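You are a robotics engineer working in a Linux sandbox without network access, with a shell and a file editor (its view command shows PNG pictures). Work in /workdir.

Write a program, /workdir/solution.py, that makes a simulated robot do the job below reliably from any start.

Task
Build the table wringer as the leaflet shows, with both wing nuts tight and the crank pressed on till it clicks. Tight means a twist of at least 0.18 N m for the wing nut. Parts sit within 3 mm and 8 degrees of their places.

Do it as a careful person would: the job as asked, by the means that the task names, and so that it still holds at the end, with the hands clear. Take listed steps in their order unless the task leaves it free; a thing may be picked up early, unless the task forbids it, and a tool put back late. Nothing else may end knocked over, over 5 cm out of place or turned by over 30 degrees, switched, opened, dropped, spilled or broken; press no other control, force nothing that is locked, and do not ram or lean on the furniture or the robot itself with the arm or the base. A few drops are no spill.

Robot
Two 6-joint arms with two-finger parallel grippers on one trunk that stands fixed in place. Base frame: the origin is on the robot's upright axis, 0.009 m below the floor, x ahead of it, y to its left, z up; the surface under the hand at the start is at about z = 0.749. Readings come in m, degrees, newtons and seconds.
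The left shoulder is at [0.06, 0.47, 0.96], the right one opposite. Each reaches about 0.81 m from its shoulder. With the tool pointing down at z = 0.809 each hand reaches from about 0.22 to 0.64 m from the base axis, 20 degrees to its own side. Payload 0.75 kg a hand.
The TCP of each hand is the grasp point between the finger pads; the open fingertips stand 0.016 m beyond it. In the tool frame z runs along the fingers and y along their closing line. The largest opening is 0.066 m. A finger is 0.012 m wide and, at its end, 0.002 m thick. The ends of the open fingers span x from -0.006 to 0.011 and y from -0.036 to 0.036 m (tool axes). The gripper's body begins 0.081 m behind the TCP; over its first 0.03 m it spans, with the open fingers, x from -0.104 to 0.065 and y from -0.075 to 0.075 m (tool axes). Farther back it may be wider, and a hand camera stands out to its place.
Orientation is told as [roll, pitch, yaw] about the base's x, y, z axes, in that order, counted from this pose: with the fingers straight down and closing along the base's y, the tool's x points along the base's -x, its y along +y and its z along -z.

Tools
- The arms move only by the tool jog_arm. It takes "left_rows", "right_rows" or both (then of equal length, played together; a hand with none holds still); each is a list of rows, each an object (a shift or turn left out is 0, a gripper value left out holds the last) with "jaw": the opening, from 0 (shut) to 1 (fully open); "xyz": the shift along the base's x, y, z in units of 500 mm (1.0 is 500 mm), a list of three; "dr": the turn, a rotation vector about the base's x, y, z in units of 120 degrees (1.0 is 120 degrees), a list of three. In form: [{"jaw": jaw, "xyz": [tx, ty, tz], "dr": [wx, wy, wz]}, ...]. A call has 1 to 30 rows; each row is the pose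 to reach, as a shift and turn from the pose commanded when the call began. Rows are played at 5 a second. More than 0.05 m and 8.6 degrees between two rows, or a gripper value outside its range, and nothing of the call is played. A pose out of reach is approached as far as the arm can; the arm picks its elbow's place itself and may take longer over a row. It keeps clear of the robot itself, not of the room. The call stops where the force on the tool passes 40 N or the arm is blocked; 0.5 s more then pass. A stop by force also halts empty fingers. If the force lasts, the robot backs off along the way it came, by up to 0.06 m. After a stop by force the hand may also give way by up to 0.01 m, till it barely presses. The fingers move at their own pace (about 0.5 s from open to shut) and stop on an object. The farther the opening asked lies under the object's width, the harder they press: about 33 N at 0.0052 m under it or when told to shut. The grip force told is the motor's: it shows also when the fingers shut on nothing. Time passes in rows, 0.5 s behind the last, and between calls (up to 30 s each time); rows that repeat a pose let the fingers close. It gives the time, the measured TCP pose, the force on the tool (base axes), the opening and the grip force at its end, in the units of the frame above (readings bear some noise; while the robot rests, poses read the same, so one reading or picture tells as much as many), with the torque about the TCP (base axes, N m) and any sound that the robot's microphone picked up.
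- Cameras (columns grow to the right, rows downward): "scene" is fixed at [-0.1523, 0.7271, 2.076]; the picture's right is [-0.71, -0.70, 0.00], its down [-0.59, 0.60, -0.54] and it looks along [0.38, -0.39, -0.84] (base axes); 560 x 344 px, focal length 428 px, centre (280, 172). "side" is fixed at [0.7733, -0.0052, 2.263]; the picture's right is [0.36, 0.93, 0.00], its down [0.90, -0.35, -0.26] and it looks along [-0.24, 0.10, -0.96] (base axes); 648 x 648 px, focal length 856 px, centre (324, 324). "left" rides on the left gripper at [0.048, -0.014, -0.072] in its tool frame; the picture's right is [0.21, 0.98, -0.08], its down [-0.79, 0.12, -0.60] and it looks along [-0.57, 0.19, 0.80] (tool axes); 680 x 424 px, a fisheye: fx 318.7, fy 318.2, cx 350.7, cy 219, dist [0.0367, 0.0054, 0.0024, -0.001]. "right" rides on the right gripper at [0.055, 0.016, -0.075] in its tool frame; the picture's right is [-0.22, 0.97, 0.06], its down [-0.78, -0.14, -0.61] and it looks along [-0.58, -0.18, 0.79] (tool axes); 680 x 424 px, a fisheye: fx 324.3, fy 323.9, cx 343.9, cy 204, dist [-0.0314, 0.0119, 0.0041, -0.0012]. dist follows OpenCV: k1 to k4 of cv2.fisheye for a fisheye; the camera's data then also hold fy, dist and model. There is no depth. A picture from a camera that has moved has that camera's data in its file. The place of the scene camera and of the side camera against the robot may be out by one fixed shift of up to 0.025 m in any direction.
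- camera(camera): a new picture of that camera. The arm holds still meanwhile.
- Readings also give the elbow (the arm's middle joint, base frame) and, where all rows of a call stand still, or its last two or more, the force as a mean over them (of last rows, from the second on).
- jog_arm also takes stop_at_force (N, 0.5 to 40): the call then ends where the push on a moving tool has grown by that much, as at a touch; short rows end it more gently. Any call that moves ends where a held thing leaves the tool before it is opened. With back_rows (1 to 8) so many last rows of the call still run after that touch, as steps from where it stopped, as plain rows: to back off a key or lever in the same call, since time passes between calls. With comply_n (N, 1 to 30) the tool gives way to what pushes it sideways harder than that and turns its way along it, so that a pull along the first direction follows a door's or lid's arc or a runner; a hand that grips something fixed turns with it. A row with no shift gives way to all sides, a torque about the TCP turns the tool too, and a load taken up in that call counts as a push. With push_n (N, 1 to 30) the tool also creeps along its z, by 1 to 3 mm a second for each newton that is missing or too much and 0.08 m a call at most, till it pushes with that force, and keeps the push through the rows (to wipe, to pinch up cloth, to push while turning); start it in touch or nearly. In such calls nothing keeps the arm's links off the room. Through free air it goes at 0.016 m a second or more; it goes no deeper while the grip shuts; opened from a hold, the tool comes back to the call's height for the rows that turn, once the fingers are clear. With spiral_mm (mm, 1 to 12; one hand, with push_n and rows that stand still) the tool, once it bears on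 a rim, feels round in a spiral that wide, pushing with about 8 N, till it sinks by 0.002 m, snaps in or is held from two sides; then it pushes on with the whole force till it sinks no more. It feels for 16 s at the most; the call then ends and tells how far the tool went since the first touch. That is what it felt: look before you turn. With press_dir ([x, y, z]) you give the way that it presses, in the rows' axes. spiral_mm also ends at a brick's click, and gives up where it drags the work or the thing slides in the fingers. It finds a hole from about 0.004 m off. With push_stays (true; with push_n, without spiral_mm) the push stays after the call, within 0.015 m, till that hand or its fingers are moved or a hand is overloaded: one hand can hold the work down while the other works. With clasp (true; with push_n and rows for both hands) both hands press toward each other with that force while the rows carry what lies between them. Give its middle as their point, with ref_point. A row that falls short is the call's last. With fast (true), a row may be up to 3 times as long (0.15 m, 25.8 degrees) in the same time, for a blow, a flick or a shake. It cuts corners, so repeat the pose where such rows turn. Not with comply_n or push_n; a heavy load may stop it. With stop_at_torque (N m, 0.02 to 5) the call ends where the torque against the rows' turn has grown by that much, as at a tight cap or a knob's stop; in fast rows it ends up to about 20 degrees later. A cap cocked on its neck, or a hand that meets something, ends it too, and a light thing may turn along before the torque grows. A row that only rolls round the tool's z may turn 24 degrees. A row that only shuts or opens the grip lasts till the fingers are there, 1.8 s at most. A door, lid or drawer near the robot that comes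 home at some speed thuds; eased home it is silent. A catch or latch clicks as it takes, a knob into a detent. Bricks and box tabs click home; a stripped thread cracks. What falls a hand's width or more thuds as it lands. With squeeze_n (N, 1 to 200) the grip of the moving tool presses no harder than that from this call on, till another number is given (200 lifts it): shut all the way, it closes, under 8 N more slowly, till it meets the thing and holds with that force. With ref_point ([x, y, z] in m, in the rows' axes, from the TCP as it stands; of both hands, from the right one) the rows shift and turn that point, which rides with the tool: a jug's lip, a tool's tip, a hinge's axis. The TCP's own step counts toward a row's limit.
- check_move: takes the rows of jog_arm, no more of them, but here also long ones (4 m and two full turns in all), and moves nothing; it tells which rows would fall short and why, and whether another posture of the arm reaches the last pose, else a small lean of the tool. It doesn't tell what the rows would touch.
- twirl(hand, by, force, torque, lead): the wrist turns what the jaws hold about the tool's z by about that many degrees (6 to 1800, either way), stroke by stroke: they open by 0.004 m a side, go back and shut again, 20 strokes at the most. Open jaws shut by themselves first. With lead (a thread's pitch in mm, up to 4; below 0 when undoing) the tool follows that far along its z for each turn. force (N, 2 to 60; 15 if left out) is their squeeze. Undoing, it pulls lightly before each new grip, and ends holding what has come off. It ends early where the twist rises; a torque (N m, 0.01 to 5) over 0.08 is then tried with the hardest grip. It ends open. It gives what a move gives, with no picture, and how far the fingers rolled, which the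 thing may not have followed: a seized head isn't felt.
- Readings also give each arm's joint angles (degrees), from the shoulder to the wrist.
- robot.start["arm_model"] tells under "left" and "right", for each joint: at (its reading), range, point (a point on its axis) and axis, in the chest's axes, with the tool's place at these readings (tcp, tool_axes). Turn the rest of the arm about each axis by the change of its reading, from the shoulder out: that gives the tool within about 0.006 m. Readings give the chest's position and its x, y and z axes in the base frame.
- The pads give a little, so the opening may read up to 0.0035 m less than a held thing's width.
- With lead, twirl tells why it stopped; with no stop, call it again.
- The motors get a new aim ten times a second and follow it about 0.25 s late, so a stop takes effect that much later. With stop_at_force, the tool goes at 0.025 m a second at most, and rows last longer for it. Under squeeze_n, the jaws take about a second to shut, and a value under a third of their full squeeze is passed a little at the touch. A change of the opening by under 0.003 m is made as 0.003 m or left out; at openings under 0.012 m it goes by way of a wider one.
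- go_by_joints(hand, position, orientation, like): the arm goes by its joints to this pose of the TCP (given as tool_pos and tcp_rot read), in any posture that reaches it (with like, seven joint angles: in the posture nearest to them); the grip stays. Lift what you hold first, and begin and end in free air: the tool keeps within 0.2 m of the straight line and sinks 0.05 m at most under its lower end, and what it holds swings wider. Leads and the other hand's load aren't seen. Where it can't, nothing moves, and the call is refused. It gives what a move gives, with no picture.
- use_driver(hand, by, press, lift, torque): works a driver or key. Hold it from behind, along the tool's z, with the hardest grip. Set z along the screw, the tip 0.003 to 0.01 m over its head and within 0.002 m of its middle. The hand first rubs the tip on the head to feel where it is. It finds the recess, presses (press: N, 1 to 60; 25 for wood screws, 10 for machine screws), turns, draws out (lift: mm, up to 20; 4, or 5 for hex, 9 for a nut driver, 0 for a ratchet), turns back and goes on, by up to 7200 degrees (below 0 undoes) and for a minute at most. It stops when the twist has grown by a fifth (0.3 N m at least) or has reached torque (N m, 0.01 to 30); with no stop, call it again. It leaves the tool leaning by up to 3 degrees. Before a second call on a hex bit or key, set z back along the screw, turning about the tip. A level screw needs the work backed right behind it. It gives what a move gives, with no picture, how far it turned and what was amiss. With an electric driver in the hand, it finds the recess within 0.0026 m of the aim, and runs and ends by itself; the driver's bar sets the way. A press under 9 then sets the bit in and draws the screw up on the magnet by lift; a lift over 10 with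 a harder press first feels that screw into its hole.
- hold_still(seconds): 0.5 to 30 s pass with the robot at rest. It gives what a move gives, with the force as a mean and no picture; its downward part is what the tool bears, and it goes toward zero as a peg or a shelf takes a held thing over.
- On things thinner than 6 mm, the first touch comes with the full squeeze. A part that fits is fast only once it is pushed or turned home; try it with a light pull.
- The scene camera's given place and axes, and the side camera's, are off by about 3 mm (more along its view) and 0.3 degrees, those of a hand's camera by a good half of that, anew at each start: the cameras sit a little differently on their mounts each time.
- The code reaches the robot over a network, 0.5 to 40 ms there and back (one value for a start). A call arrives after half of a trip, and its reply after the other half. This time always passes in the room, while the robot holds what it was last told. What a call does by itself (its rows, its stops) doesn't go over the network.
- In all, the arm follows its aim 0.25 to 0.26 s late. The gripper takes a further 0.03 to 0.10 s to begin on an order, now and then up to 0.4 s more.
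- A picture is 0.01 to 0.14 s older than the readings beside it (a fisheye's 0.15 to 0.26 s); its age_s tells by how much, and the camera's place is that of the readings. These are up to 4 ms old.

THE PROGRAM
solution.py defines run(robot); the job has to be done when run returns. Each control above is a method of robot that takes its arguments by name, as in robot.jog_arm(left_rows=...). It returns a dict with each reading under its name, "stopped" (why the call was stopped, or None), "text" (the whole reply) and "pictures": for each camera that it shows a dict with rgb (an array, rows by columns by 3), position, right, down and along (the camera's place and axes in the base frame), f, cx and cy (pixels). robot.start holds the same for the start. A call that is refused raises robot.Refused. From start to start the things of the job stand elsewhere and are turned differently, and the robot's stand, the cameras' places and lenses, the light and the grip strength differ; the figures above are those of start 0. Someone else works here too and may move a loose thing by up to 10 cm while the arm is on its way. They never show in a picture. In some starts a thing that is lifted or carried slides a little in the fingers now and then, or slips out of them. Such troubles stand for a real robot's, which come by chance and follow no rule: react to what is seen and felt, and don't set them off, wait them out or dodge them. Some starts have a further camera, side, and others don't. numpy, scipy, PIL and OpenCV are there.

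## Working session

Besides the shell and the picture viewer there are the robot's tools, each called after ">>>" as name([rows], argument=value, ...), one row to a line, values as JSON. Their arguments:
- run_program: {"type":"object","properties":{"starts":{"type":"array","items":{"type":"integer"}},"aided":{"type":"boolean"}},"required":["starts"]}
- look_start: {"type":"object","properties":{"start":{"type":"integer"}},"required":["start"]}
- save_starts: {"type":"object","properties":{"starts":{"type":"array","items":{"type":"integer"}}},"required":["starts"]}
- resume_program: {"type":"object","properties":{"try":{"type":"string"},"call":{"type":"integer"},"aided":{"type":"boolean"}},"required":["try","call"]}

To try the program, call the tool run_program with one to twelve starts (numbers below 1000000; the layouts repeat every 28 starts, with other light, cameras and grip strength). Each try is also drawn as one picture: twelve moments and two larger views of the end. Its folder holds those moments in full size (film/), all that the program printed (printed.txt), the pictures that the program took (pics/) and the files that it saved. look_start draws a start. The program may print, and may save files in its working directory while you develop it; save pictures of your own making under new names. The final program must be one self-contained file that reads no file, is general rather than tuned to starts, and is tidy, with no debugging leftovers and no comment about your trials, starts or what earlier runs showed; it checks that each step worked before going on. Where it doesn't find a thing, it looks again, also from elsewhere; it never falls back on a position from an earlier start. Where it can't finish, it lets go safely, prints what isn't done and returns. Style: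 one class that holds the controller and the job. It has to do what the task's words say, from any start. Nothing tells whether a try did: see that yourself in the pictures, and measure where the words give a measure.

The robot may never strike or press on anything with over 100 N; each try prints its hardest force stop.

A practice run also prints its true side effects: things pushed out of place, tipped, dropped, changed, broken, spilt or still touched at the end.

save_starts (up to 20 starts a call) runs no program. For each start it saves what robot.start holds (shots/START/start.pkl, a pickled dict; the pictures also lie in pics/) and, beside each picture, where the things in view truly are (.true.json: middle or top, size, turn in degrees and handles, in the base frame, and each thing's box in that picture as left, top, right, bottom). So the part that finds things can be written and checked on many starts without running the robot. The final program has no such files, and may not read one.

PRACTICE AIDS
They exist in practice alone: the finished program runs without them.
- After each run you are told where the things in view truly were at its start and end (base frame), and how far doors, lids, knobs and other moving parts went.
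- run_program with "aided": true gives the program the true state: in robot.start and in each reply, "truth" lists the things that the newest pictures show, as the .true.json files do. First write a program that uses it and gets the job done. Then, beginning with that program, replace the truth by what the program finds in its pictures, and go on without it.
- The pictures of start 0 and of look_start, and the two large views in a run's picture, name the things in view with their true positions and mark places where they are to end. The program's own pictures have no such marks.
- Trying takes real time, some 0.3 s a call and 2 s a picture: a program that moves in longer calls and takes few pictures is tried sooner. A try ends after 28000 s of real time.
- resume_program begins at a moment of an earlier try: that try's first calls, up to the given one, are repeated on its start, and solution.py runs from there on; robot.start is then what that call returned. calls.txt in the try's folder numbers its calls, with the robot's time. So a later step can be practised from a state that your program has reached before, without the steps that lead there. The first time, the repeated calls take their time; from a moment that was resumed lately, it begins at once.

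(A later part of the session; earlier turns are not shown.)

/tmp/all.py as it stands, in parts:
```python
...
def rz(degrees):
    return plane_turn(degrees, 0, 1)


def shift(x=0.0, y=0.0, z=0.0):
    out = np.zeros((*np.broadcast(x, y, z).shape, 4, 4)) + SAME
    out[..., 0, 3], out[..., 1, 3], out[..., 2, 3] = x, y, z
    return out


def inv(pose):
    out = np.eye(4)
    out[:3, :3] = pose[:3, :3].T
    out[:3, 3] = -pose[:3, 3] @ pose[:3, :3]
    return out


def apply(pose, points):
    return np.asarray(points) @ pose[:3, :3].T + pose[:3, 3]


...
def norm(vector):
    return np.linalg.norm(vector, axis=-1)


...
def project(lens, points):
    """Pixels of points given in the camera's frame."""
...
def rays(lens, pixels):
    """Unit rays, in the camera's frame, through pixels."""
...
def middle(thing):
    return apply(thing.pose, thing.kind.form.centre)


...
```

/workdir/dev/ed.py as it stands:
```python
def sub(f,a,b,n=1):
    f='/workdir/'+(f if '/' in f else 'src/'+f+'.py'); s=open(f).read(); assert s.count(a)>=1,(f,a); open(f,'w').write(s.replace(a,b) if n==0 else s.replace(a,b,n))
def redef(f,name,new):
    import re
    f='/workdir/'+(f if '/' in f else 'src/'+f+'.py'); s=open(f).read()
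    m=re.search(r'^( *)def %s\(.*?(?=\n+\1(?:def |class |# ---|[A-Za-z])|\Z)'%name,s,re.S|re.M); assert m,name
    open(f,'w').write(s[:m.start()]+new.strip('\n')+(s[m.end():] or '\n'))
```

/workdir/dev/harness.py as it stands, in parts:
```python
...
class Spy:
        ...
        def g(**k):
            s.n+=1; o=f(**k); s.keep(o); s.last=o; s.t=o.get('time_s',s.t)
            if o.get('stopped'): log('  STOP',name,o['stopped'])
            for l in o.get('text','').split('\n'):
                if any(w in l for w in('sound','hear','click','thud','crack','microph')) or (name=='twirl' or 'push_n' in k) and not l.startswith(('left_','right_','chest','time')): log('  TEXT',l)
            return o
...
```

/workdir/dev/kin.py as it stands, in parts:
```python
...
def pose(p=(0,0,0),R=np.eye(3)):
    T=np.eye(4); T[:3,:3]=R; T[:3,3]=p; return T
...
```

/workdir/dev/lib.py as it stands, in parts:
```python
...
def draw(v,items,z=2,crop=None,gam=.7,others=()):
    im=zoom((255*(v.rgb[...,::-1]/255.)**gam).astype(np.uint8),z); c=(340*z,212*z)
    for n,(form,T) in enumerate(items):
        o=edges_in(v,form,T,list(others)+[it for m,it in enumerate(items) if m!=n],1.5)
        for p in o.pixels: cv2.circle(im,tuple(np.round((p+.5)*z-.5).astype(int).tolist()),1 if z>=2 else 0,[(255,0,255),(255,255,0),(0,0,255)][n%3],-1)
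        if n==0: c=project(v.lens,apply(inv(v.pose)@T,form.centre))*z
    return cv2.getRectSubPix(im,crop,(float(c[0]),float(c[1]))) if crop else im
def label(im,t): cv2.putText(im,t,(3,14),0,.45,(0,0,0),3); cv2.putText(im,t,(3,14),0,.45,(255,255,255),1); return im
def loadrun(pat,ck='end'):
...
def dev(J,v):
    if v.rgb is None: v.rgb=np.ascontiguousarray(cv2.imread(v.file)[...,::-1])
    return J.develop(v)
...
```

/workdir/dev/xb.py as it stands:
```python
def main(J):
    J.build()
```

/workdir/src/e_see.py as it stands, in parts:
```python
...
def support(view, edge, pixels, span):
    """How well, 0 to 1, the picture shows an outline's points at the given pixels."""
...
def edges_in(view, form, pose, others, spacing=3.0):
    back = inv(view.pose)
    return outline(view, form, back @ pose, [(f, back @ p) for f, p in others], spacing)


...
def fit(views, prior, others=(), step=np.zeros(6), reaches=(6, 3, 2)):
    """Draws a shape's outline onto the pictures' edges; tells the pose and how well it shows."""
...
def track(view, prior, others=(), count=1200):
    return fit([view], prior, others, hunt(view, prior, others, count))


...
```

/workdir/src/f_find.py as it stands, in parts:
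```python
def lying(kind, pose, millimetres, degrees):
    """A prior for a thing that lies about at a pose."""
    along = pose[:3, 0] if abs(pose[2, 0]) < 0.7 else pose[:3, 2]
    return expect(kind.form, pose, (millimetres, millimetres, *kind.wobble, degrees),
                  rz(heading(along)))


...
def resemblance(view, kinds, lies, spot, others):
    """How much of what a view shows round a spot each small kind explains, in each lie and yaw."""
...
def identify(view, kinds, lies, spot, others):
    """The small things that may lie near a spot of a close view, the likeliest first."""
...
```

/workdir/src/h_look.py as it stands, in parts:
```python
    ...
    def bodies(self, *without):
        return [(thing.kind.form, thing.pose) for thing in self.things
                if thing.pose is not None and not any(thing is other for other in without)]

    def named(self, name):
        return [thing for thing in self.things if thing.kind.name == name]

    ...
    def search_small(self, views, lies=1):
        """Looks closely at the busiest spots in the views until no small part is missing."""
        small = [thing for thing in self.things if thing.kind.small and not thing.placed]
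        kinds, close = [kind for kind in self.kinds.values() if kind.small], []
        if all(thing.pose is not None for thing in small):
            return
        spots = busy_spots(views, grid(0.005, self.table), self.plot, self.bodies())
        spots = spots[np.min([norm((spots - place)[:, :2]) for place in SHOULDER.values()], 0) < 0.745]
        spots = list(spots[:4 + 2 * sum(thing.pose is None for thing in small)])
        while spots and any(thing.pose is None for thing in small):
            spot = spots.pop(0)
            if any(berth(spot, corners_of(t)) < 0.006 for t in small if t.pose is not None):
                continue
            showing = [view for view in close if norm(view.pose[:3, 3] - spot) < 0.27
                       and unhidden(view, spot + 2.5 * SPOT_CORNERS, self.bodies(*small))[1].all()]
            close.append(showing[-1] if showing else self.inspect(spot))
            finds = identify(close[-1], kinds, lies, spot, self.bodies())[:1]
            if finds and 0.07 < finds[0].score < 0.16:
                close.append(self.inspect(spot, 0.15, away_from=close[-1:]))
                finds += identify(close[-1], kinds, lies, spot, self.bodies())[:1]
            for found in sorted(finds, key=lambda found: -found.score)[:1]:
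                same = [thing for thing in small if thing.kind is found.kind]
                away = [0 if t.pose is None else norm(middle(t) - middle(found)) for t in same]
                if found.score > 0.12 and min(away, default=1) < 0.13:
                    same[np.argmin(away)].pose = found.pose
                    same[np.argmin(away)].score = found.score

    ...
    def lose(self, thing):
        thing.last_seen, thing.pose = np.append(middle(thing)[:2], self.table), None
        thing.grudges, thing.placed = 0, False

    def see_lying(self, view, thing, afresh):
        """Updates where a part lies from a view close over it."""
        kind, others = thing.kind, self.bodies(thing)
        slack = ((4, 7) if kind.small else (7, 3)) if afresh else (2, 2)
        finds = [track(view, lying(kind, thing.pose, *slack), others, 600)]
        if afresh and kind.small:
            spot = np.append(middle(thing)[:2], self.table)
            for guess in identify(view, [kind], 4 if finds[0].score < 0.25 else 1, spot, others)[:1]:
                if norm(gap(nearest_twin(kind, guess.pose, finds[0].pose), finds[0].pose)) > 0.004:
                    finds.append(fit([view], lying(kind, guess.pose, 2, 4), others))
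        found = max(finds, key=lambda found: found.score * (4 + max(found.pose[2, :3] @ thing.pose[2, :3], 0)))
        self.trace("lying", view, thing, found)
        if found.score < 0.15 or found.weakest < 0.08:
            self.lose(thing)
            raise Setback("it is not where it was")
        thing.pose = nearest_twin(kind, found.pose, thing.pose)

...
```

```bash
cd /workdir/dev; python sl.py | grep -v "^wing\|^buffer"; ./tw; cp /tmp/t.jpg /tmp/t1.jpg; python fs3.py
```

```text
('bearing', 'WRONG') 7 [16, 18, 19, 19, 21, 23, 29] 19.0
('bearing', 'gone') 1 [14] 14.0
('bearing', 'ok') 64 [15, 19, 20, 21, 22, 23, 25, 26, 26, 27] 34.0
('brass block', 'MISS') 1 [10] 10.0
('brass block', 'WRONG') 1 [23] 23.0
('brass block', 'gone') 1 [5] 5.0
('brass block', 'ok') 48 [15, 15, 16, 17, 20, 21, 22, 22, 23, 25] 37.0
('buffer', 'MISS') 1 [14] 14.0
('buffer', 'WRONG') 10 [15, 20, 21, 24, 24, 26, 28, 29, 55, 62] 25.0
('buffer', 'gone') 1 [0] 0.0
('buffer', 'ok') 56 [25, 26, 32, 35, 37, 38, 38, 49, 50, 50] 59.0
('wing nut', 'gone') 3 [2, 3, 3] 3.0
('wing nut', 'ok') 77 [15, 22, 27, 28, 28, 29, 29, 29, 30, 31] 38.0
bearing WRONG 043_start15@211 s0.20 w0.17 d0 10 d 10 tilt 90>90 true 0
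bearing WRONG 043_start15@251 s0.19 w0.19 d0 15 d 15 tilt 90>90 true 0
bearing WRONG 043_start33@240 s0.24 w0.13 d0 7 d 6 tilt 0>90 true 180
bearing WRONG 054_start15@283 s0.20 w0.19 d0 13 d 11 tilt 90>90 true 0
bearing WRONG 054_start15@295 s0.22 w0.20 d0 12 d 10 tilt 90>90 true 0
bearing WRONG 054_start33@178 s0.30 w0.12 d0 10 d 4 tilt 0>90 true 0
bearing WRONG 054_start33@183 s0.16 w0.16 d0 26 d 21 tilt 90>90 true 0
brass block WRONG 054_start33@543 s0.23 w0.21 d0 15 d 17 tilt 90>0 true 10
brass block MISS 054_start33@548 s0.11 w0.08 d0 16 d 27 tilt 0>90 true 10
('bear', 'be') 40 [10, 11, 11, 18, 19, 19, 20, 21] 27.5
('none', 'be') 35 [6, 6, 8, 8, 8, 9, 14] 4.0
('none', 'wi') 26 [6, 6, 6, 7, 7, 10, 10] 6.0
('noneF', 'be') 1 [7] 7.0
('noneF', 'wi') 17 [11, 11, 12, 12, 12, 13, 15] 10.0
('pres', 'br') 34 [13, 13, 21, 24, 25, 26, 26, 28] 33.5
('rubb', 'be') 1 [5] 5.0
('rubb', 'bu') 34 [44, 53, 53, 54, 55, 56, 56, 57] 61.5
('wing', 'wi') 31 [8, 10, 10, 12, 16, 16, 19, 19] 22.0
time 0.8481604300273972
```

```bash
cd /workdir/dev; cat > sl2.py <<'E'
from lib import *
for run,n in (('043_start15',211),('043_start15',251),('043_start33',240),('054_start15',283),('054_start33',178)):
    J,V,seen=loadrun(run); v={v.n:v for v in V}[n]
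    for t,(_,p) in zip(J.things,v.things): t.pose=p
    J.arms[v.hand].bias=v.bias; v=dev(J,v); tip=(v.pose@inv(v.mount)@shift(z=.08))[:3,3]
    t=min((t for t in J.named('bearing') if t.pose is not None),key=lambda t:norm(middle(t)-tip)); k=t.kind; spot=np.append(middle(t)[:2],J.table)
    G=resemblance(v,[k],4,spot,J.bodies(t)); print(n,'res',[round(max(g.score for g in G if g.lie is l),2) for l in k.lies])
    F=identify(v,[k],4,spot,J.bodies(t))
    for j,l in enumerate((0,1,3)):
        f=[f for f in F if f.pose[2,:3]@k.lies[l][2,:3]>.9]
        if f: f=f[0]; e=fit([v],lying(k,f.pose,2,4)); im=label(draw(v,[(k.form,e.pose)],2,(330,260)),'%d lie%d id%.2f e%.2f w%.2f n%d'%(n,l,f.score,e.score,e.weakest,e.count))
        else: im=np.zeros((260,330,3),np.uint8)
        cv2.imwrite('/tmp/w_%d_%s_%d.jpg'%(j,run,n),im)
E
python sl2.py; ./tw
```

```text
211 res [np.float64(0.44), np.float64(0.41), np.float64(0.38), np.float64(0.42)]
251 res [np.float64(0.34), np.float64(0.33), np.float64(0.27), np.float64(0.34)]
240 res [np.float64(0.38), np.float64(0.39), np.float64(0.35), np.float64(0.38)]
283 res [np.float64(0.45), np.float64(0.43), np.float64(0.4), np.float64(0.42)]
178 res [np.float64(0.32), np.float64(0.34), np.float64(0.33), np.float64(0.32)]Traceback (most recent call last):
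  File "/workdir/dev/./tw", line 5, in <module>
    cv2.imwrite('/tmp/t.jpg',np.vstack([np.hstack(I[i:i+5]) for i in range(0,len(I),5)])); [os.remove(f) for f in F]
                             ~~~~~~~~~^^^^^^^^^^^^^^^^^^^^^^^^^^^^^^^^^^^^^^^^^^^^^^^^^^
    return _nx.concatenate(arrs, 0, dtype=dtype, casting=casting)
           ~~~~~~~~~~~~~~~^^^^^^^^^^^^^^^^^^^^^^^^^^^^^^^^^^^^^^^
ValueError: all the input array dimensions except for the concatenation axis must match exactly, but along dimension 1, the array at index 0 has size 1200 and the array at index 2 has size 1650
```

View /tmp/t.jpg

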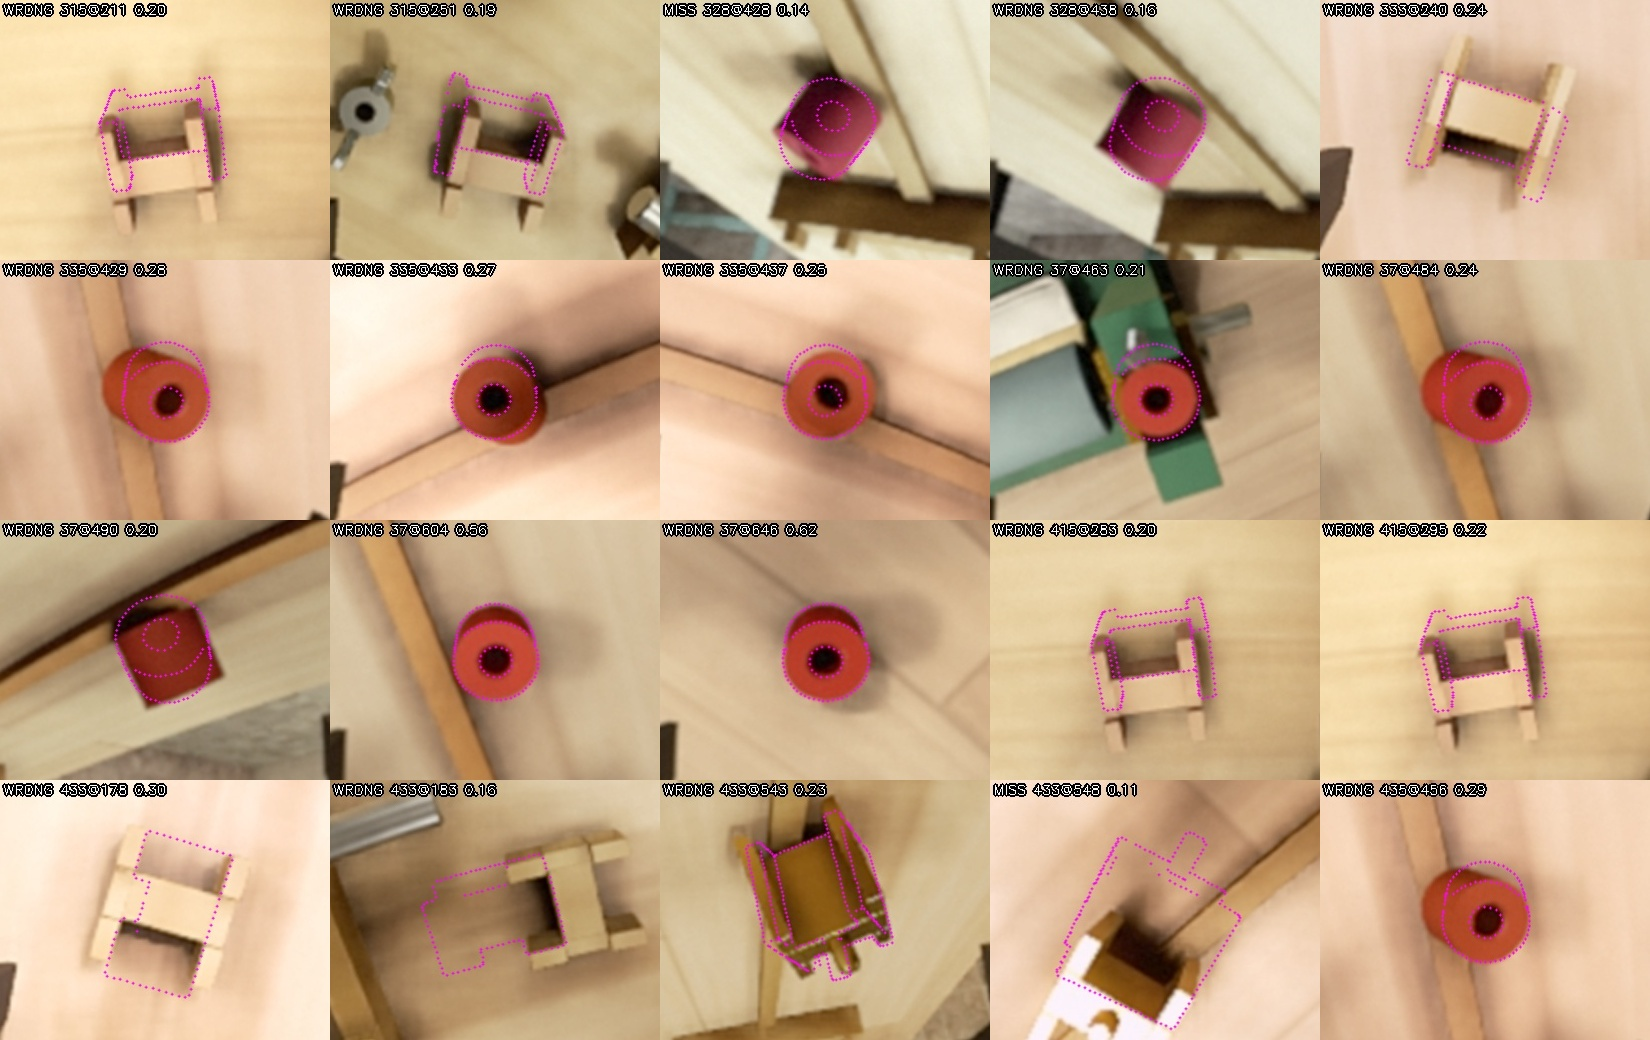

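```bash
cd /workdir/dev; ls /tmp/w_* | grep -v "/w_[012]_" | xargs rm; ./tw
```

```text
(no output)
```

View /tmp/t.jpg

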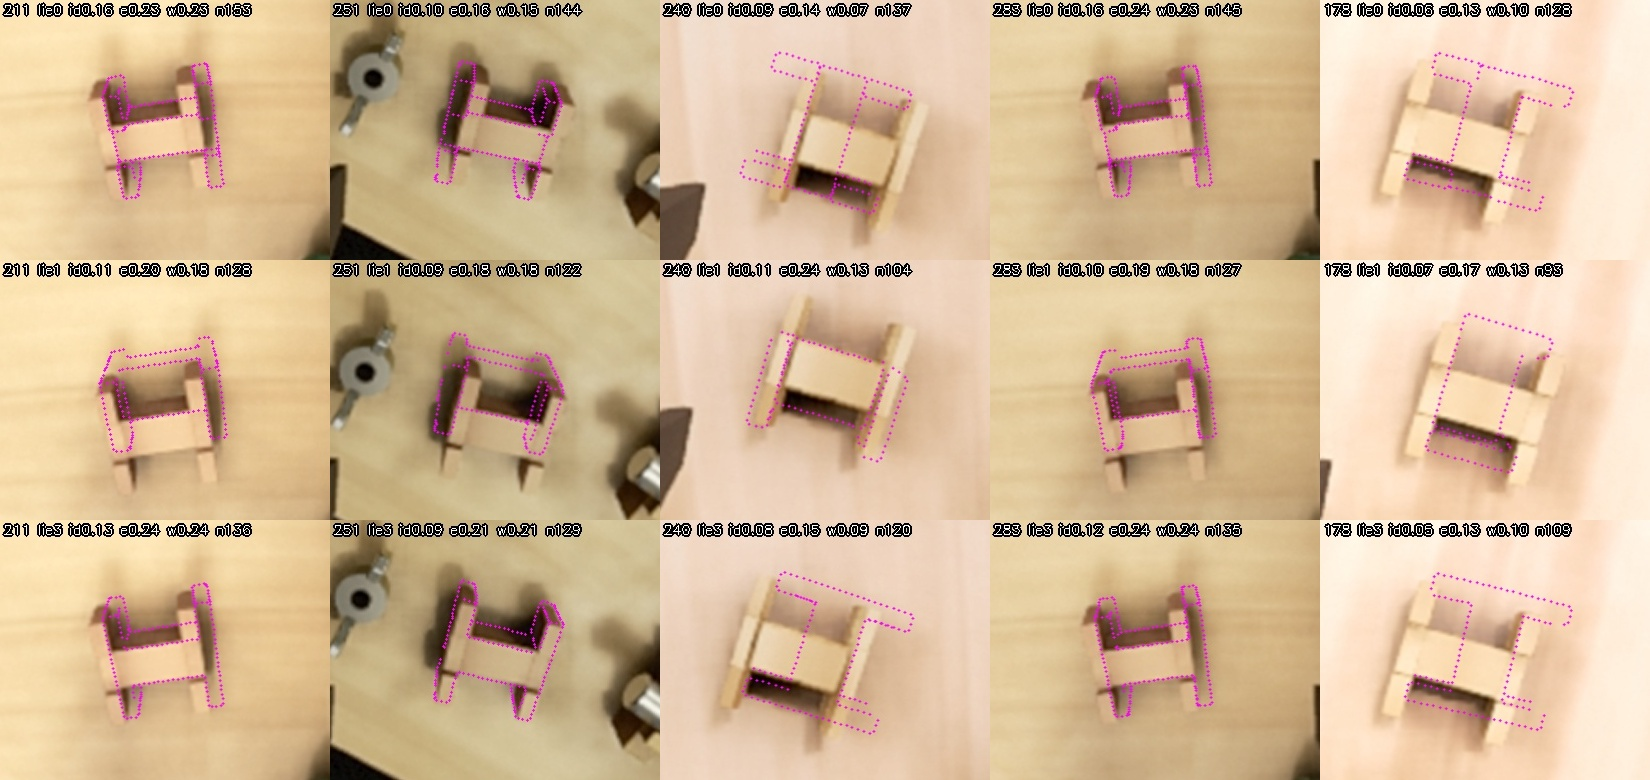

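```bash
cd /workdir/dev; sed -n '/^def sample/,/^$/p;/^def heading/,/^$/p;/^def outline/,/^    return/p' ../src/*.py; cp ../src/f_find.py /tmp/f_find_old.py; python - <<'E'
from ed import *
redef('f_find','identify','''
def scan(view, form, poses, reach=0.014):
    """Slides a shape's outline, in each of some poses, over a view; gives the best places first."""
    eye, centre = view.pose[:3, 3], apply(poses[0], form.centre)
    slide, half = (int(view.lens.fx * size / norm(centre - eye)) for size in (reach, 1.2 * form.radius))
    origin = project(view.lens, apply(inv(view.pose), centre))
    patch = origin + np.dstack(np.indices((2 * (slide + half) + 1,) * 2)) - slide - half
    shown, finds = {}, []
    for pose in poses:
        edge, total = edges_in(view, form, pose, ()), np.zeros((2 * slide + 1,) * 2, np.float32)
        ways = np.round(np.degrees(np.arctan2(*edge.normals.T[::-1])) / 20) % 18 * 20
        corners = np.clip(edge.pixels - origin + half + 0.5, 0, 2 * half).astype(int)
        for (x, y), key in zip(corners, zip(ways, *edge.paints)):
            if key not in shown:
                point = Record(normals=rz(key[0])[None, :2, 0], paints=np.array(key[1:])[:, None])
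                shown[key] = support(view, point, patch, 1.2)
            total += shown[key][x:x + len(total), y:y + len(total)]
        pixel = origin + divmod(total.argmax(), len(total)) - slide
        beam = view.pose[:3, :3] @ rays(view.lens, pixel)
        place = eye + beam * (centre[2] - eye[2]) / beam[2]
        finds.append(Record(pose=shift(*place - centre) @ pose, score=total.max() / (len(ways) + 5)))
    return sorted(finds, key=lambda found: -found.score)


def identify(view, kinds, lies, spot, others):
    """The small things that may lie near a spot of a close view, the likeliest first."""
    guesses, finds = resemblance(view, kinds, lies, spot, others), []
    if guesses and norm((middle(guesses[0]) - spot)[:2]) > 0.016:
        guesses = resemblance(view, kinds, lies, np.append(middle(guesses[0])[:2], spot[2]), others)
    for kind, lie in ((kind, lie) for kind in kinds for lie in kind.lies[:lies]):
        likely = [guess for guess in guesses if guess.lie is lie and guess.score > 0.3 * guesses[0].score]
        if not likely:
            continue
        yaws = np.arange(0, kind.period if abs(lie[2, 2]) > 0.99 else 360, 4)
        scanned = scan(view, kind.form, likely[0].pose @ inv(lie) @ rz(yaws) @ lie)
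        fits = [*(track(view, lying(kind, guess.pose, 2.5, 7), others, 375) for guess in likely[:2]),
                *(fit([view], lying(kind, guess.pose, 2, 4), others, reaches=(3, 2, 2)) for guess in scanned[:4])]
        weight = likely[0].score ** 0.5 * (1 if lie is kind.lies[0] or kind.name == "wing nut" else 0.8)
        finds += [Record(kind=kind, pose=found.pose, score=weight * found.score) for found in fits]
    return sorted(finds, key=lambda found: -found.score)
''')
sub('h_look','''finds.append(fit([view], lying(kind, guess.pose, 2, 4), others))''','''finds.append(fit([view], lying(kind, guess.pose, 2, 4), others, reaches=(3, 2)))''')
sub('dev/sl2.py','''lying(k,f.pose,2,4))''','''lying(k,f.pose,2,4),reaches=(3,2))''')
E
time python sl2.py; ./tw
```

```text
def heading(vector):
    return float(np.degrees(np.arctan2(vector[1], vector[0])))

def outline(view, form, pose, others=(), spacing=3.0):
    """The edge points of a shape that show in a view, with the paints on both their sides."""
    points, tangents = contour(form, inv(pose)[:3, 3])
    seen = apply(pose, points)
    pixels = project(view.lens, seen)
    along = project(view.lens, apply(pose, points + 1e-4 * tangents)) - pixels
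    keep = sample(view.clear, pixels) > 0.9
    keep &= norm(along) * norm(seen) > 0.25e-4 * view.lens.fx
    index = np.flatnonzero(keep)
    bodies = [(form, pose), *others]
    index = index[cast_all(bodies, unit(seen[index]))[0] > norm(seen[index]) - 0.4 * MM]
    cell = np.column_stack([pixels[index] // spacing, np.abs(unit(along[index]))[:, 0] > 0.7])
    index = index[np.unique(cell @ [4096, 2, 1], return_index=True)[1]]
    normals = unit(along[index]) @ [[0, 1], [-1, 0]]
    beside = pixels[index] + np.array([-3, -1.8, -0.6, 0.6, 1.8, 3])[:, None, None] * normals
    beams = rays(view.lens, beside.reshape(-1, 2))
    distance, paint = cast_all(bodies, beams)
    paint = paint.reshape(6, -1)
    chords = unit(np.diff((beams * np.minimum(distance, 9.0)[:, None]).reshape(6, -1, 3), axis=0))
    smooth = (chords[1:] * chords[:-1]).sum(2) > 0.97
    crease = smooth[0] & smooth[3] & ~(smooth[1] & smooth[2]) & (paint[2] > 0)
    real = (paint[0] == paint[2]) & (paint[3] == paint[5]) & ((paint[2] != paint[3]) | crease)
    index = index[real]
    return Record(index=index, points=points[index], tangents=tangents[index],
def sample(image, pixels):
    """Bilinear samples of an image; zero outside it."""
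    flat = pixels.reshape(-1, 2).astype(np.float32)
    count = len(flat)
    flat = np.pad(flat, ((0, 1024 - count % 1024), (0, 0))).reshape(-1, 1024, 2)
    out = cv2.remap(image, flat, None, cv2.INTER_LINEAR)
    return out.reshape(-1, *image.shape[2:])[:count].reshape(pixels.shape[:-1] + image.shape[2:])

211 res [np.float64(0.44), np.float64(0.41), np.float64(0.38), np.float64(0.42)]
251 res [np.float64(0.34), np.float64(0.33), np.float64(0.27), np.float64(0.34)]
240 res [np.float64(0.38), np.float64(0.39), np.float64(0.35), np.float64(0.38)]
283 res [np.float64(0.45), np.float64(0.43), np.float64(0.4), np.float64(0.42)]
178 res [np.float64(0.32), np.float64(0.34), np.float64(0.33), np.float64(0.32)]
real	0m16.308s
user	0m17.104s
sys	0m0.183s
```

View /tmp/t.jpg

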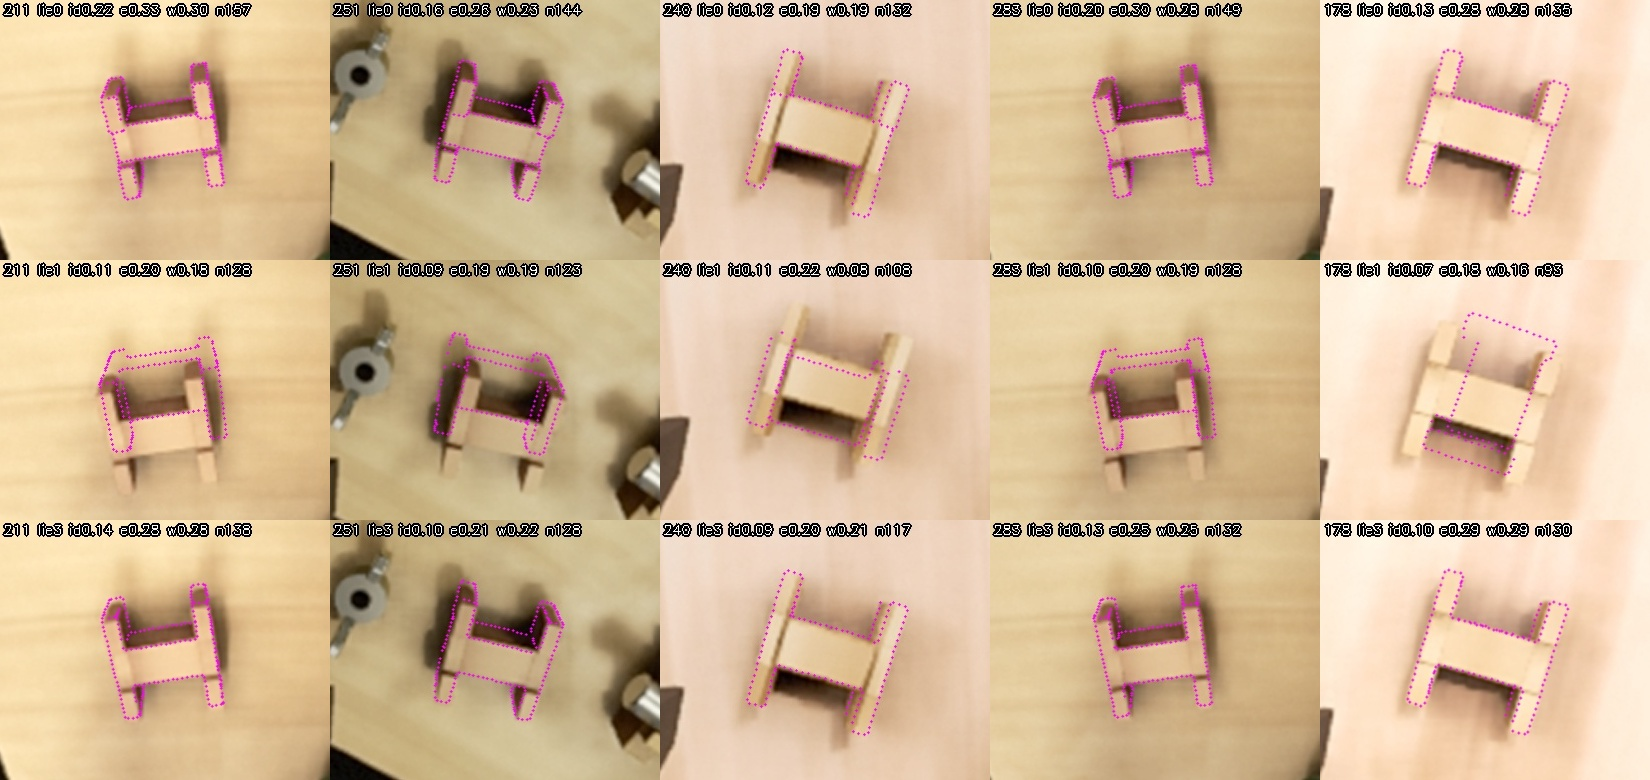

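```bash
cd /workdir/dev; python - <<'E'
from ed import *
sub('f_find','''score=weight * found.score) for found in fits]''','''score=weight * (found.score + found.weakest) / 2) for found in fits]''')
sub('h_look','''key=lambda found: found.score * (4 + max''','''key=lambda found: (found.score + found.weakest) * (6 + max''')
sub('h_look','''        if found.score < 0.15 or found.weakest < 0.08:
            self.lose(thing)''','''        if found.score < 0.14 or found.weakest < 0.08:
            self.lose(thing)''')
sub('h_look','''4 if finds[0].score < 0.25 else 1''','''4 if finds[0].score < 0.22 else 1''')
E
python sl.py | grep -v "^wing\|^buffer"; rm /tmp/w_*; python fs3.py; ./tw
```

```text
('bearing', 'WRONG') 2 [19, 25] 22.0
('bearing', 'ok') 70 [18, 23, 25, 26, 27, 27, 27, 28, 29, 29] 34.0
('brass block', 'WRONG') 2 [18, 23] 20.5
('brass block', 'gone') 1 [8] 8.0
('brass block', 'ok') 48 [15, 15, 16, 17, 20, 22, 22, 23, 23, 25] 37.0
('buffer', 'WRONG') 12 [14, 14, 20, 21, 24, 24, 25, 27, 28, 29] 24.5
('buffer', 'gone') 1 [0] 0.0
('buffer', 'ok') 55 [26, 27, 32, 35, 37, 38, 38, 49, 50, 50] 59.0
('wing nut', 'gone') 3 [4, 5, 7] 5.0
('wing nut', 'ok') 77 [23, 26, 27, 28, 29, 29, 29, 30, 30, 31] 37.0
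bearing WRONG 054_start33@183 s0.26 w0.24 d0 26 d 72 tilt 90>90 true 0
bearing WRONG 054_start33@225 s0.19 w0.20 d0 73 d 85 tilt 0>90 true 0
brass block WRONG 054_start33@543 s0.24 w0.22 d0 15 d 17 tilt 90>0 true 10
brass block WRONG 054_start33@548 s0.18 w0.15 d0 16 d 25 tilt 0>90 true 10
('bear', 'be') 40 [17, 18, 18, 19, 19, 20, 20, 20] 26.5
('none', 'be') 34 [8, 8, 9, 9, 9, 9, 10] 5.0
('none', 'br') 1 [5] 5.0
('none', 'wi') 26 [7, 8, 8, 8, 8, 11, 13] 6.0
('noneF', 'be') 2 [7, 7] 7.0
('noneF', 'wi') 16 [13, 13, 14, 14, 14, 15, 16] 12.0
('pres', 'br') 34 [12, 13, 20, 25, 25, 26, 26, 26] 34.0
('rubb', 'be') 1 [7] 7.0
('rubb', 'bu') 34 [44, 54, 55, 55, 56, 57, 57, 57] 63.0
('wing', 'wi') 31 [14, 16, 16, 17, 17, 19, 19, 19] 22.0
time 1.2300227946438362
```

```bash
cd /workdir/dev; python - <<'E'
from ed import *
sub('h_look','''0.07 < finds[0].score < 0.16''','''0.085 < finds[0].score < 0.17''')
sub('h_look','''if found.score > 0.12 and min''','''if np.mean([f.score for f in finds]) > 0.125 and min''')
E
cd ..; dev/mk dev/harness.py dev/xb.py; cat dev/mk; free -m
```

```text
#!/bin/bash
# dev/mk tail.py : builds solution.py from src plus dev tails
cd /workdir; cat src/*.py "$@" > solution.py; python -m py_compile solution.py && python -m pyflakes solution.py 2>/dev/null | head
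               total        used        free      shared  buff/cache   available
Mem:            3984         345        3186          13         689        3639
Swap:              0           0           0
```

>>> run_program(starts=[7,10,12,15,16,33,37], aided=true)

```text
start 7: the program ran to its end; ended at 1287 s after 856 calls; force stops 0; side effects: none; picture: runs/055_start7/film.png
truly, at the start (base frame, m): green wringer frame middle [0.493, 0.04, 0.829], turned 76.0 degrees; white drip pan middle [0.461, 0.312, 0.741], turned -5.0 degrees; wooden bearing block middle [0.554, -0.193, 0.742], turned -88.0 degrees; wooden bearing block middle [0.613, -0.34, 0.742], turned 148.0 degrees; brass pressure block middle [0.623, 0.118, 0.754], turned 114.0 degrees; brass pressure block middle [0.472, -0.398, 0.754], turned 109.0 degrees; red rubber buffer middle [0.29, -0.162, 0.742], turned -115.0 degrees; red rubber buffer middle [0.332, -0.279, 0.742], turned -126.0 degrees; cream drive roller middle [0.354, 0.014, 0.757], turned -4.0 degrees; grey top roller middle [0.288, 0.03, 0.757], turned 176.0 degrees; green top bar middle [0.535, 0.562, 0.739], turned 96.0 degrees; wing nut middle [0.283, 0.272, 0.739], turned -143.0 degrees; wing nut middle [0.387, 0.213, 0.739], turned -38.0 degrees; green wringer crank middle [0.458, -0.237, 0.745], turned -18.0 degrees; wooden roller rest middle [0.323, 0.028, 0.746], turned -94.0 degrees
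truly, at the end (base frame, m): green wringer frame middle [0.526, 0.374, 0.829], turned 69.0 degrees; white drip pan middle [0.526, 0.376, 0.749], turned -111.0 degrees; wooden bearing block middle [0.48, 0.257, 0.798], turned 69.0 degrees; wooden bearing block middle [0.571, 0.491, 0.798], turned -111.0 degrees; brass pressure block middle [0.571, 0.492, 0.869], turned 69.0 degrees; brass pressure block middle [0.48, 0.257, 0.869], turned 69.0 degrees; red rubber buffer middle [0.479, 0.257, 0.89], turned 155.0 degrees; red rubber buffer middle [0.57, 0.492, 0.891], turned 41.0 degrees; cream drive roller middle [0.526, 0.378, 0.809], turned 159.0 degrees; grey top roller middle [0.524, 0.368, 0.846], turned 159.0 degrees; green top bar middle [0.526, 0.373, 0.907], turned 69.0 degrees; wing nut middle [0.461, 0.264, 0.924], turned 35.0 degrees; wing nut middle [0.553, 0.499, 0.924], turned 87.0 degrees; green wringer crank middle [0.589, 0.544, 0.783], turned 158.0 degrees; masking tape middle [0.874, 0.454, 0.745], turned 85.0 degrees

start 10: the program ran to its end; ended at 1573 s after 1065 calls; force stops 0; side effects: none; picture: runs/055_start10/film.png
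truly, at the start (base frame, m): green wringer frame middle [0.577, -0.001, 0.845], turned 36.0 degrees; white drip pan middle [0.521, 0.204, 0.75], turned -179.0 degrees; wooden bearing block middle [0.346, -0.427, 0.751], turned -63.0 degrees; wooden bearing block middle [0.396, 0.27, 0.751], turned 146.0 degrees; brass pressure block middle [0.31, -0.304, 0.764], turned 104.0 degrees; brass pressure block middle [0.244, -0.319, 0.764], turned -160.0 degrees; red rubber buffer middle [0.417, -0.296, 0.75], turned 87.0 degrees; red rubber buffer middle [0.435, -0.225, 0.75], turned -26.0 degrees; cream drive roller middle [0.35, -0.08, 0.767], turned -16.0 degrees; grey top roller middle [0.284, -0.048, 0.767], turned -16.0 degrees; green top bar middle [0.512, 0.348, 0.748], turned -16.0 degrees; wing nut middle [0.328, 0.239, 0.748], turned 172.0 degrees; wing nut middle [0.593, -0.385, 0.748], turned 84.0 degrees; green wringer crank middle [0.472, -0.362, 0.754], turned -21.0 degrees; wooden roller rest middle [0.32, -0.059, 0.755], turned -106.0 degrees
truly, at the end (base frame, m): green wringer frame middle [0.443, 0.357, 0.845], turned -65.0 degrees; white drip pan middle [0.444, 0.357, 0.758], turned 115.0 degrees; wooden bearing block middle [0.385, 0.48, 0.811], turned -65.0 degrees; wooden bearing block middle [0.5, 0.234, 0.811], turned 115.0 degrees; brass pressure block middle [0.385, 0.48, 0.888], turned 115.0 degrees; brass pressure block middle [0.502, 0.233, 0.888], turned -65.0 degrees; red rubber buffer middle [0.502, 0.234, 0.911], turned 14.0 degrees; cream drive roller middle [0.448, 0.345, 0.823], turned -155.0 degrees; grey top roller middle [0.443, 0.358, 0.863], turned -155.0 degrees; green top bar middle [0.445, 0.356, 0.929], turned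 -65.0 degrees; wing nut middle [0.52, 0.243, 0.947], turned -132.0 degrees; wing nut middle [0.405, 0.489, 0.947], turned -106.0 degrees; green wringer crank middle [0.283, 0.187, 0.754], turned 167.0 degrees

start 12: the program ran to its end; ended at 1740 s after 1096 calls; force stops 0; side effects: none; picture: runs/055_start12/film.png
truly, at the start (base frame, m): green wringer frame middle [0.567, 0.266, 0.835], turned 93.0 degrees; white drip pan middle [0.636, 0.558, 0.741], turned 8.0 degrees; wooden bearing block middle [0.507, 0.494, 0.742], turned -73.0 degrees; wooden bearing block middle [0.485, -0.263, 0.742], turned -140.0 degrees; brass pressure block middle [0.36, -0.167, 0.755], turned -86.0 degrees; brass pressure block middle [0.706, 0.198, 0.755], turned 116.0 degrees; red rubber buffer middle [0.577, 0.085, 0.742], turned 102.0 degrees; red rubber buffer middle [0.579, 0.775, 0.742], turned 168.0 degrees; cream drive roller middle [0.441, 0.27, 0.758], turned 3.0 degrees; grey top roller middle [0.369, 0.278, 0.758], turned -177.0 degrees; green top bar middle [0.632, 0.677, 0.739], turned 20.0 degrees; wing nut middle [0.578, -0.191, 0.74], turned 93.0 degrees; wing nut middle [0.395, -0.027, 0.74], turned 16.0 degrees; green wringer crank middle [0.49, -0.017, 0.745], turned 18.0 degrees; wooden roller rest middle [0.406, 0.28, 0.746], turned -87.0 degrees
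truly, at the end (base frame, m): green wringer frame middle [0.531, 0.588, 0.835], turned 90.0 degrees; white drip pan middle [0.531, 0.59, 0.749], turned 90.0 degrees; wooden bearing block middle [0.532, 0.722, 0.802], turned 90.0 degrees; wooden bearing block middle [0.531, 0.453, 0.802], turned 90.0 degrees; brass pressure block middle [0.531, 0.454, 0.878], turned 90.0 degrees; brass pressure block middle [0.532, 0.722, 0.878], turned 90.0 degrees; red rubber buffer middle [0.531, 0.454, 0.901], turned -30.0 degrees; red rubber buffer middle [0.532, 0.722, 0.901], turned 116.0 degrees; cream drive roller middle [0.53, 0.591, 0.814], turned 180.0 degrees; grey top roller middle [0.532, 0.58, 0.853], turned 180.0 degrees; green top bar middle [0.532, 0.59, 0.919], turned 90.0 degrees; wing nut middle [0.509, 0.454, 0.936], turned 12.0 degrees; wing nut middle [0.51, 0.723, 0.936], turned 41.0 degrees; green wringer crank middle [0.531, 0.786, 0.781], turned -93.0 degrees; wooden roller rest middle [0.403, 0.28, 0.746], turned -87.0 degrees

start 15: the program ran to its end; ended at 958 s after 587 calls; force stops 0; side effects: none; picture: runs/055_start15/film.png
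truly, at the start (base frame, m): green wringer frame middle [0.571, 0.009, 0.829], turned 97.0 degrees; white drip pan middle [0.519, 0.283, 0.741], turned 8.0 degrees; wooden bearing block middle [0.553, -0.34, 0.742], turned -78.0 degrees; wooden bearing block middle [0.361, 0.182, 0.742], turned 5.0 degrees; brass pressure block middle [0.662, -0.197, 0.754], turned 13.0 degrees; brass pressure block middle [0.397, -0.45, 0.754], turned 40.0 degrees; red rubber buffer middle [0.523, -0.455, 0.742], turned -174.0 degrees; red rubber buffer middle [0.357, -0.391, 0.742], turned 94.0 degrees; cream drive roller middle [0.438, -0.096, 0.757], turned 3.0 degrees; grey top roller middle [0.37, -0.088, 0.757], turned -177.0 degrees; green top bar middle [0.517, 0.491, 0.739], turned 150.0 degrees; wing nut middle [0.464, -0.331, 0.74], turned 178.0 degrees; wing nut middle [0.346, 0.319, 0.74], turned 46.0 degrees; green wringer crank middle [0.628, -0.305, 0.745], turned -6.0 degrees; wooden roller rest middle [0.405, -0.087, 0.746], turned -87.0 degrees
truly, at the end (base frame, m): green wringer frame middle [0.426, 0.382, 0.829], turned 54.0 degrees; white drip pan middle [0.427, 0.383, 0.749], turned -125.0 degrees; wooden bearing block middle [0.353, 0.28, 0.798], turned 54.0 degrees; wooden bearing block middle [0.499, 0.484, 0.798], turned -126.0 degrees; brass pressure block middle [0.714, -0.14, 0.754], turned 8.0 degrees; brass pressure block middle [0.5, 0.484, 0.869], turned 54.0 degrees; red rubber buffer middle [0.523, -0.455, 0.742], turned -174.0 degrees; red rubber buffer middle [0.357, -0.391, 0.742], turned 94.0 degrees; cream drive roller middle [0.434, 0.391, 0.809], turned -36.0 degrees; grey top roller middle [0.426, 0.383, 0.846], turned -36.0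 degrees; green top bar middle [0.535, 0.653, 0.739], turned 178.0 degrees; wing nut middle [0.464, -0.331, 0.74], turned 178.0 degrees; wing nut middle [0.395, 0.11, 0.743], turned -170.0 degrees; green wringer crank middle [0.628, -0.305, 0.745], turned -6.0 degrees

start 16: the program ran to its end; ended at 764 s after 498 calls; force stops 2, the hardest at 56 N; side effects: none; picture: runs/055_start16/film.png
truly, at the start (base frame, m): green wringer frame middle [0.579, -0.034, 0.855], turned -99.0 degrees; white drip pan middle [0.471, 0.206, 0.756], turned 9.0 degrees; wooden bearing block middle [0.323, -0.422, 0.757], turned 145.0 degrees; wooden bearing block middle [0.255, -0.254, 0.757], turned -84.0 degrees; brass pressure block middle [0.449, -0.015, 0.771], turned -107.0 degrees; brass pressure block middle [0.299, -0.343, 0.771], turned -110.0 degrees; red rubber buffer middle [0.331, -0.287, 0.757], turned -130.0 degrees; red rubber buffer middle [0.494, -0.253, 0.757], turned 18.0 degrees; cream drive roller middle [0.371, -0.045, 0.774], turned -16.0 degrees; grey top roller middle [0.301, -0.011, 0.774], turned 164.0 degrees; green top bar middle [0.56, 0.37, 0.754], turned -11.0 degrees; wing nut middle [0.603, 0.445, 0.754], turned -100.0 degrees; wing nut middle [0.341, 0.321, 0.754], turned -65.0 degrees; green wringer crank middle [0.449, -0.362, 0.76], turned -2.0 degrees; wooden roller rest middle [0.339, -0.022, 0.762], turned -106.0 degrees
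truly, at the end (base frame, m): green wringer frame middle [0.466, 0.38, 0.855], turned -86.0 degrees; white drip pan middle [0.468, 0.379, 0.765], turned 94.0 degrees; wooden bearing block middle [0.455, 0.522, 0.82], turned -86.0 degrees; wooden bearing block middle [0.477, 0.238, 0.82], turned 94.0 degrees; brass pressure block middle [0.397, 0.617, 0.771], turned 135.0 degrees; brass pressure block middle [0.299, -0.343, 0.771], turned -110.0 degrees; red rubber buffer middle [0.331, -0.287, 0.757], turned -130.0 degrees; red rubber buffer middle [0.494, -0.253, 0.757], turned 18.0 degrees; cream drive roller middle [0.369, -0.044, 0.774], turned -16.0 degrees; grey top roller middle [0.3, -0.011, 0.774], turned 164.0 degrees; green top bar middle [0.622, 0.56, 0.754], turned 149.0 degrees; wing nut middle [0.352, 0.275, 0.754], turned 92.0 degrees; wing nut middle [0.342, 0.228, 0.758], turned 112.0 degrees; green wringer crank middle [0.449, -0.362, 0.76], turned -2.0 degrees

start 33: the program ran to its end; ended at 927 s after 603 calls; force stops 12, the hardest at 166 N; side effects: none; picture: runs/055_start33/film.png
truly, at the start (base frame, m): green wringer frame middle [0.535, 0.222, 0.844], turned -68.0 degrees; white drip pan middle [0.33, 0.407, 0.756], turned -55.0 degrees; wooden bearing block middle [0.564, -0.049, 0.757], turned -104.0 degrees; wooden bearing block middle [0.29, -0.293, 0.757], turned 32.0 degrees; brass pressure block middle [0.389, -0.166, 0.769], turned 34.0 degrees; brass pressure block middle [0.4, 0.099, 0.769], turned -149.0 degrees; red rubber buffer middle [0.4, 0.013, 0.757], turned 76.0 degrees; red rubber buffer middle [0.504, -0.054, 0.757], turned 81.0 degrees; cream drive roller middle [0.342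, 0.102, 0.772], turned -1.0 degrees; grey top roller middle [0.275, 0.115, 0.772], turned 179.0 degrees; green top bar middle [0.576, 0.475, 0.754], turned -157.0 degrees; wing nut middle [0.214, 0.372, 0.754], turned -25.0 degrees; wing nut middle [0.432, 0.166, 0.754], turned 162.0 degrees; green wringer crank middle [0.469, -0.209, 0.76], turned 6.0 degrees; wooden roller rest middle [0.31, 0.114, 0.761], turned -91.0 degrees; wringer leaflet middle [0.75, -0.201, 0.889], turned -86.0 degrees
truly, at the end (base frame, m): green wringer frame middle [0.393, 0.512, 0.844], turned -61.0 degrees; white drip pan middle [0.395, 0.512, 0.763], turned 119.0 degrees; wooden bearing block middle [0.332, 0.621, 0.813], turned -61.0 degrees; wooden bearing block middle [0.454, 0.401, 0.813], turned -61.0 degrees; brass pressure block middle [0.332, 0.621, 0.884], turned 119.0 degrees; brass pressure block middle [0.454, 0.402, 0.884], turned -61.0 degrees; red rubber buffer middle [0.453, 0.402, 0.905], turned 164.0 degrees; cream drive roller middle [0.399, 0.502, 0.824], turned 29.0 degrees; grey top roller middle [0.394, 0.511, 0.861], turned -151.0 degrees; green top bar middle [0.395, 0.512, 0.922], turned -61.0 degrees; wing nut middle [0.214, 0.372, 0.754], turned -25.0 degrees; wing nut middle [0.472, 0.412, 0.938], turned -124.0 degrees; green wringer crank middle [0.469, -0.209, 0.76], turned 6.0 degrees

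start 37: the program ran to its end; ended at 1488 s after 960 calls; force stops 0; side effects: none; picture: runs/055_start37/film.png
truly, at the start (base frame, m): green wringer frame middle [0.53, -0.019, 0.858], turned -72.0 degrees; white drip pan middle [0.511, 0.291, 0.758], turned 62.0 degrees; wooden bearing block middle [0.292, -0.316, 0.759], turned 88.0 degrees; wooden bearing block middle [0.339, 0.52, 0.759], turned -94.0 degrees; brass pressure block middle [0.322, -0.403, 0.773], turned -134.0 degrees; brass pressure block middle [0.626, -0.267, 0.773], turned -107.0 degrees; red rubber buffer middle [0.231, 0.563, 0.758], turned -106.0 degrees; red rubber buffer middle [0.306, -0.167, 0.758], turned 141.0 degrees; cream drive roller middle [0.369, 0.101, 0.776], turned 5.0 degrees; grey top roller middle [0.292, 0.108, 0.776], turned -175.0 degrees; green top bar middle [0.458, 0.445, 0.756], turned 15.0 degrees; wing nut middle [0.306, -0.109, 0.756], turned -177.0 degrees; wing nut middle [0.34, -0.202, 0.756], turned -73.0 degrees; green wringer crank middle [0.487, -0.282, 0.762], turned 11.0 degrees; wooden roller rest middle [0.331, 0.111, 0.763], turned -85.0 degrees
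truly, at the end (base frame, m): green wringer frame middle [0.489, 0.484, 0.858], turned -72.0 degrees; white drip pan middle [0.491, 0.483, 0.766], turned -72.0 degrees; wooden bearing block middle [0.446, 0.623, 0.823], turned 108.0 degrees; wooden bearing block middle [0.533, 0.347, 0.823], turned 108.0 degrees; brass pressure block middle [0.445, 0.622, 0.905], turned -73.0 degrees; brass pressure block middle [0.532, 0.346, 0.905], turned 108.0 degrees; red rubber buffer middle [0.532, 0.346, 0.929], turned 110.0 degrees; red rubber buffer middle [0.444, 0.622, 0.929], turned -144.0 degrees; cream drive roller middle [0.494, 0.472, 0.835], turned 18.0 degrees; grey top roller middle [0.488, 0.486, 0.878], turned 18.0 degrees; green top bar middle [0.489, 0.484, 0.948], turned -72.0 degrees; wing nut middle [0.555, 0.354, 0.967], turned -46.0 degrees; wing nut middle [0.468, 0.629, 0.973], turned -132.0 degrees; green wringer crank middle [0.487, -0.282, 0.762], turned 11.0 degrees
```

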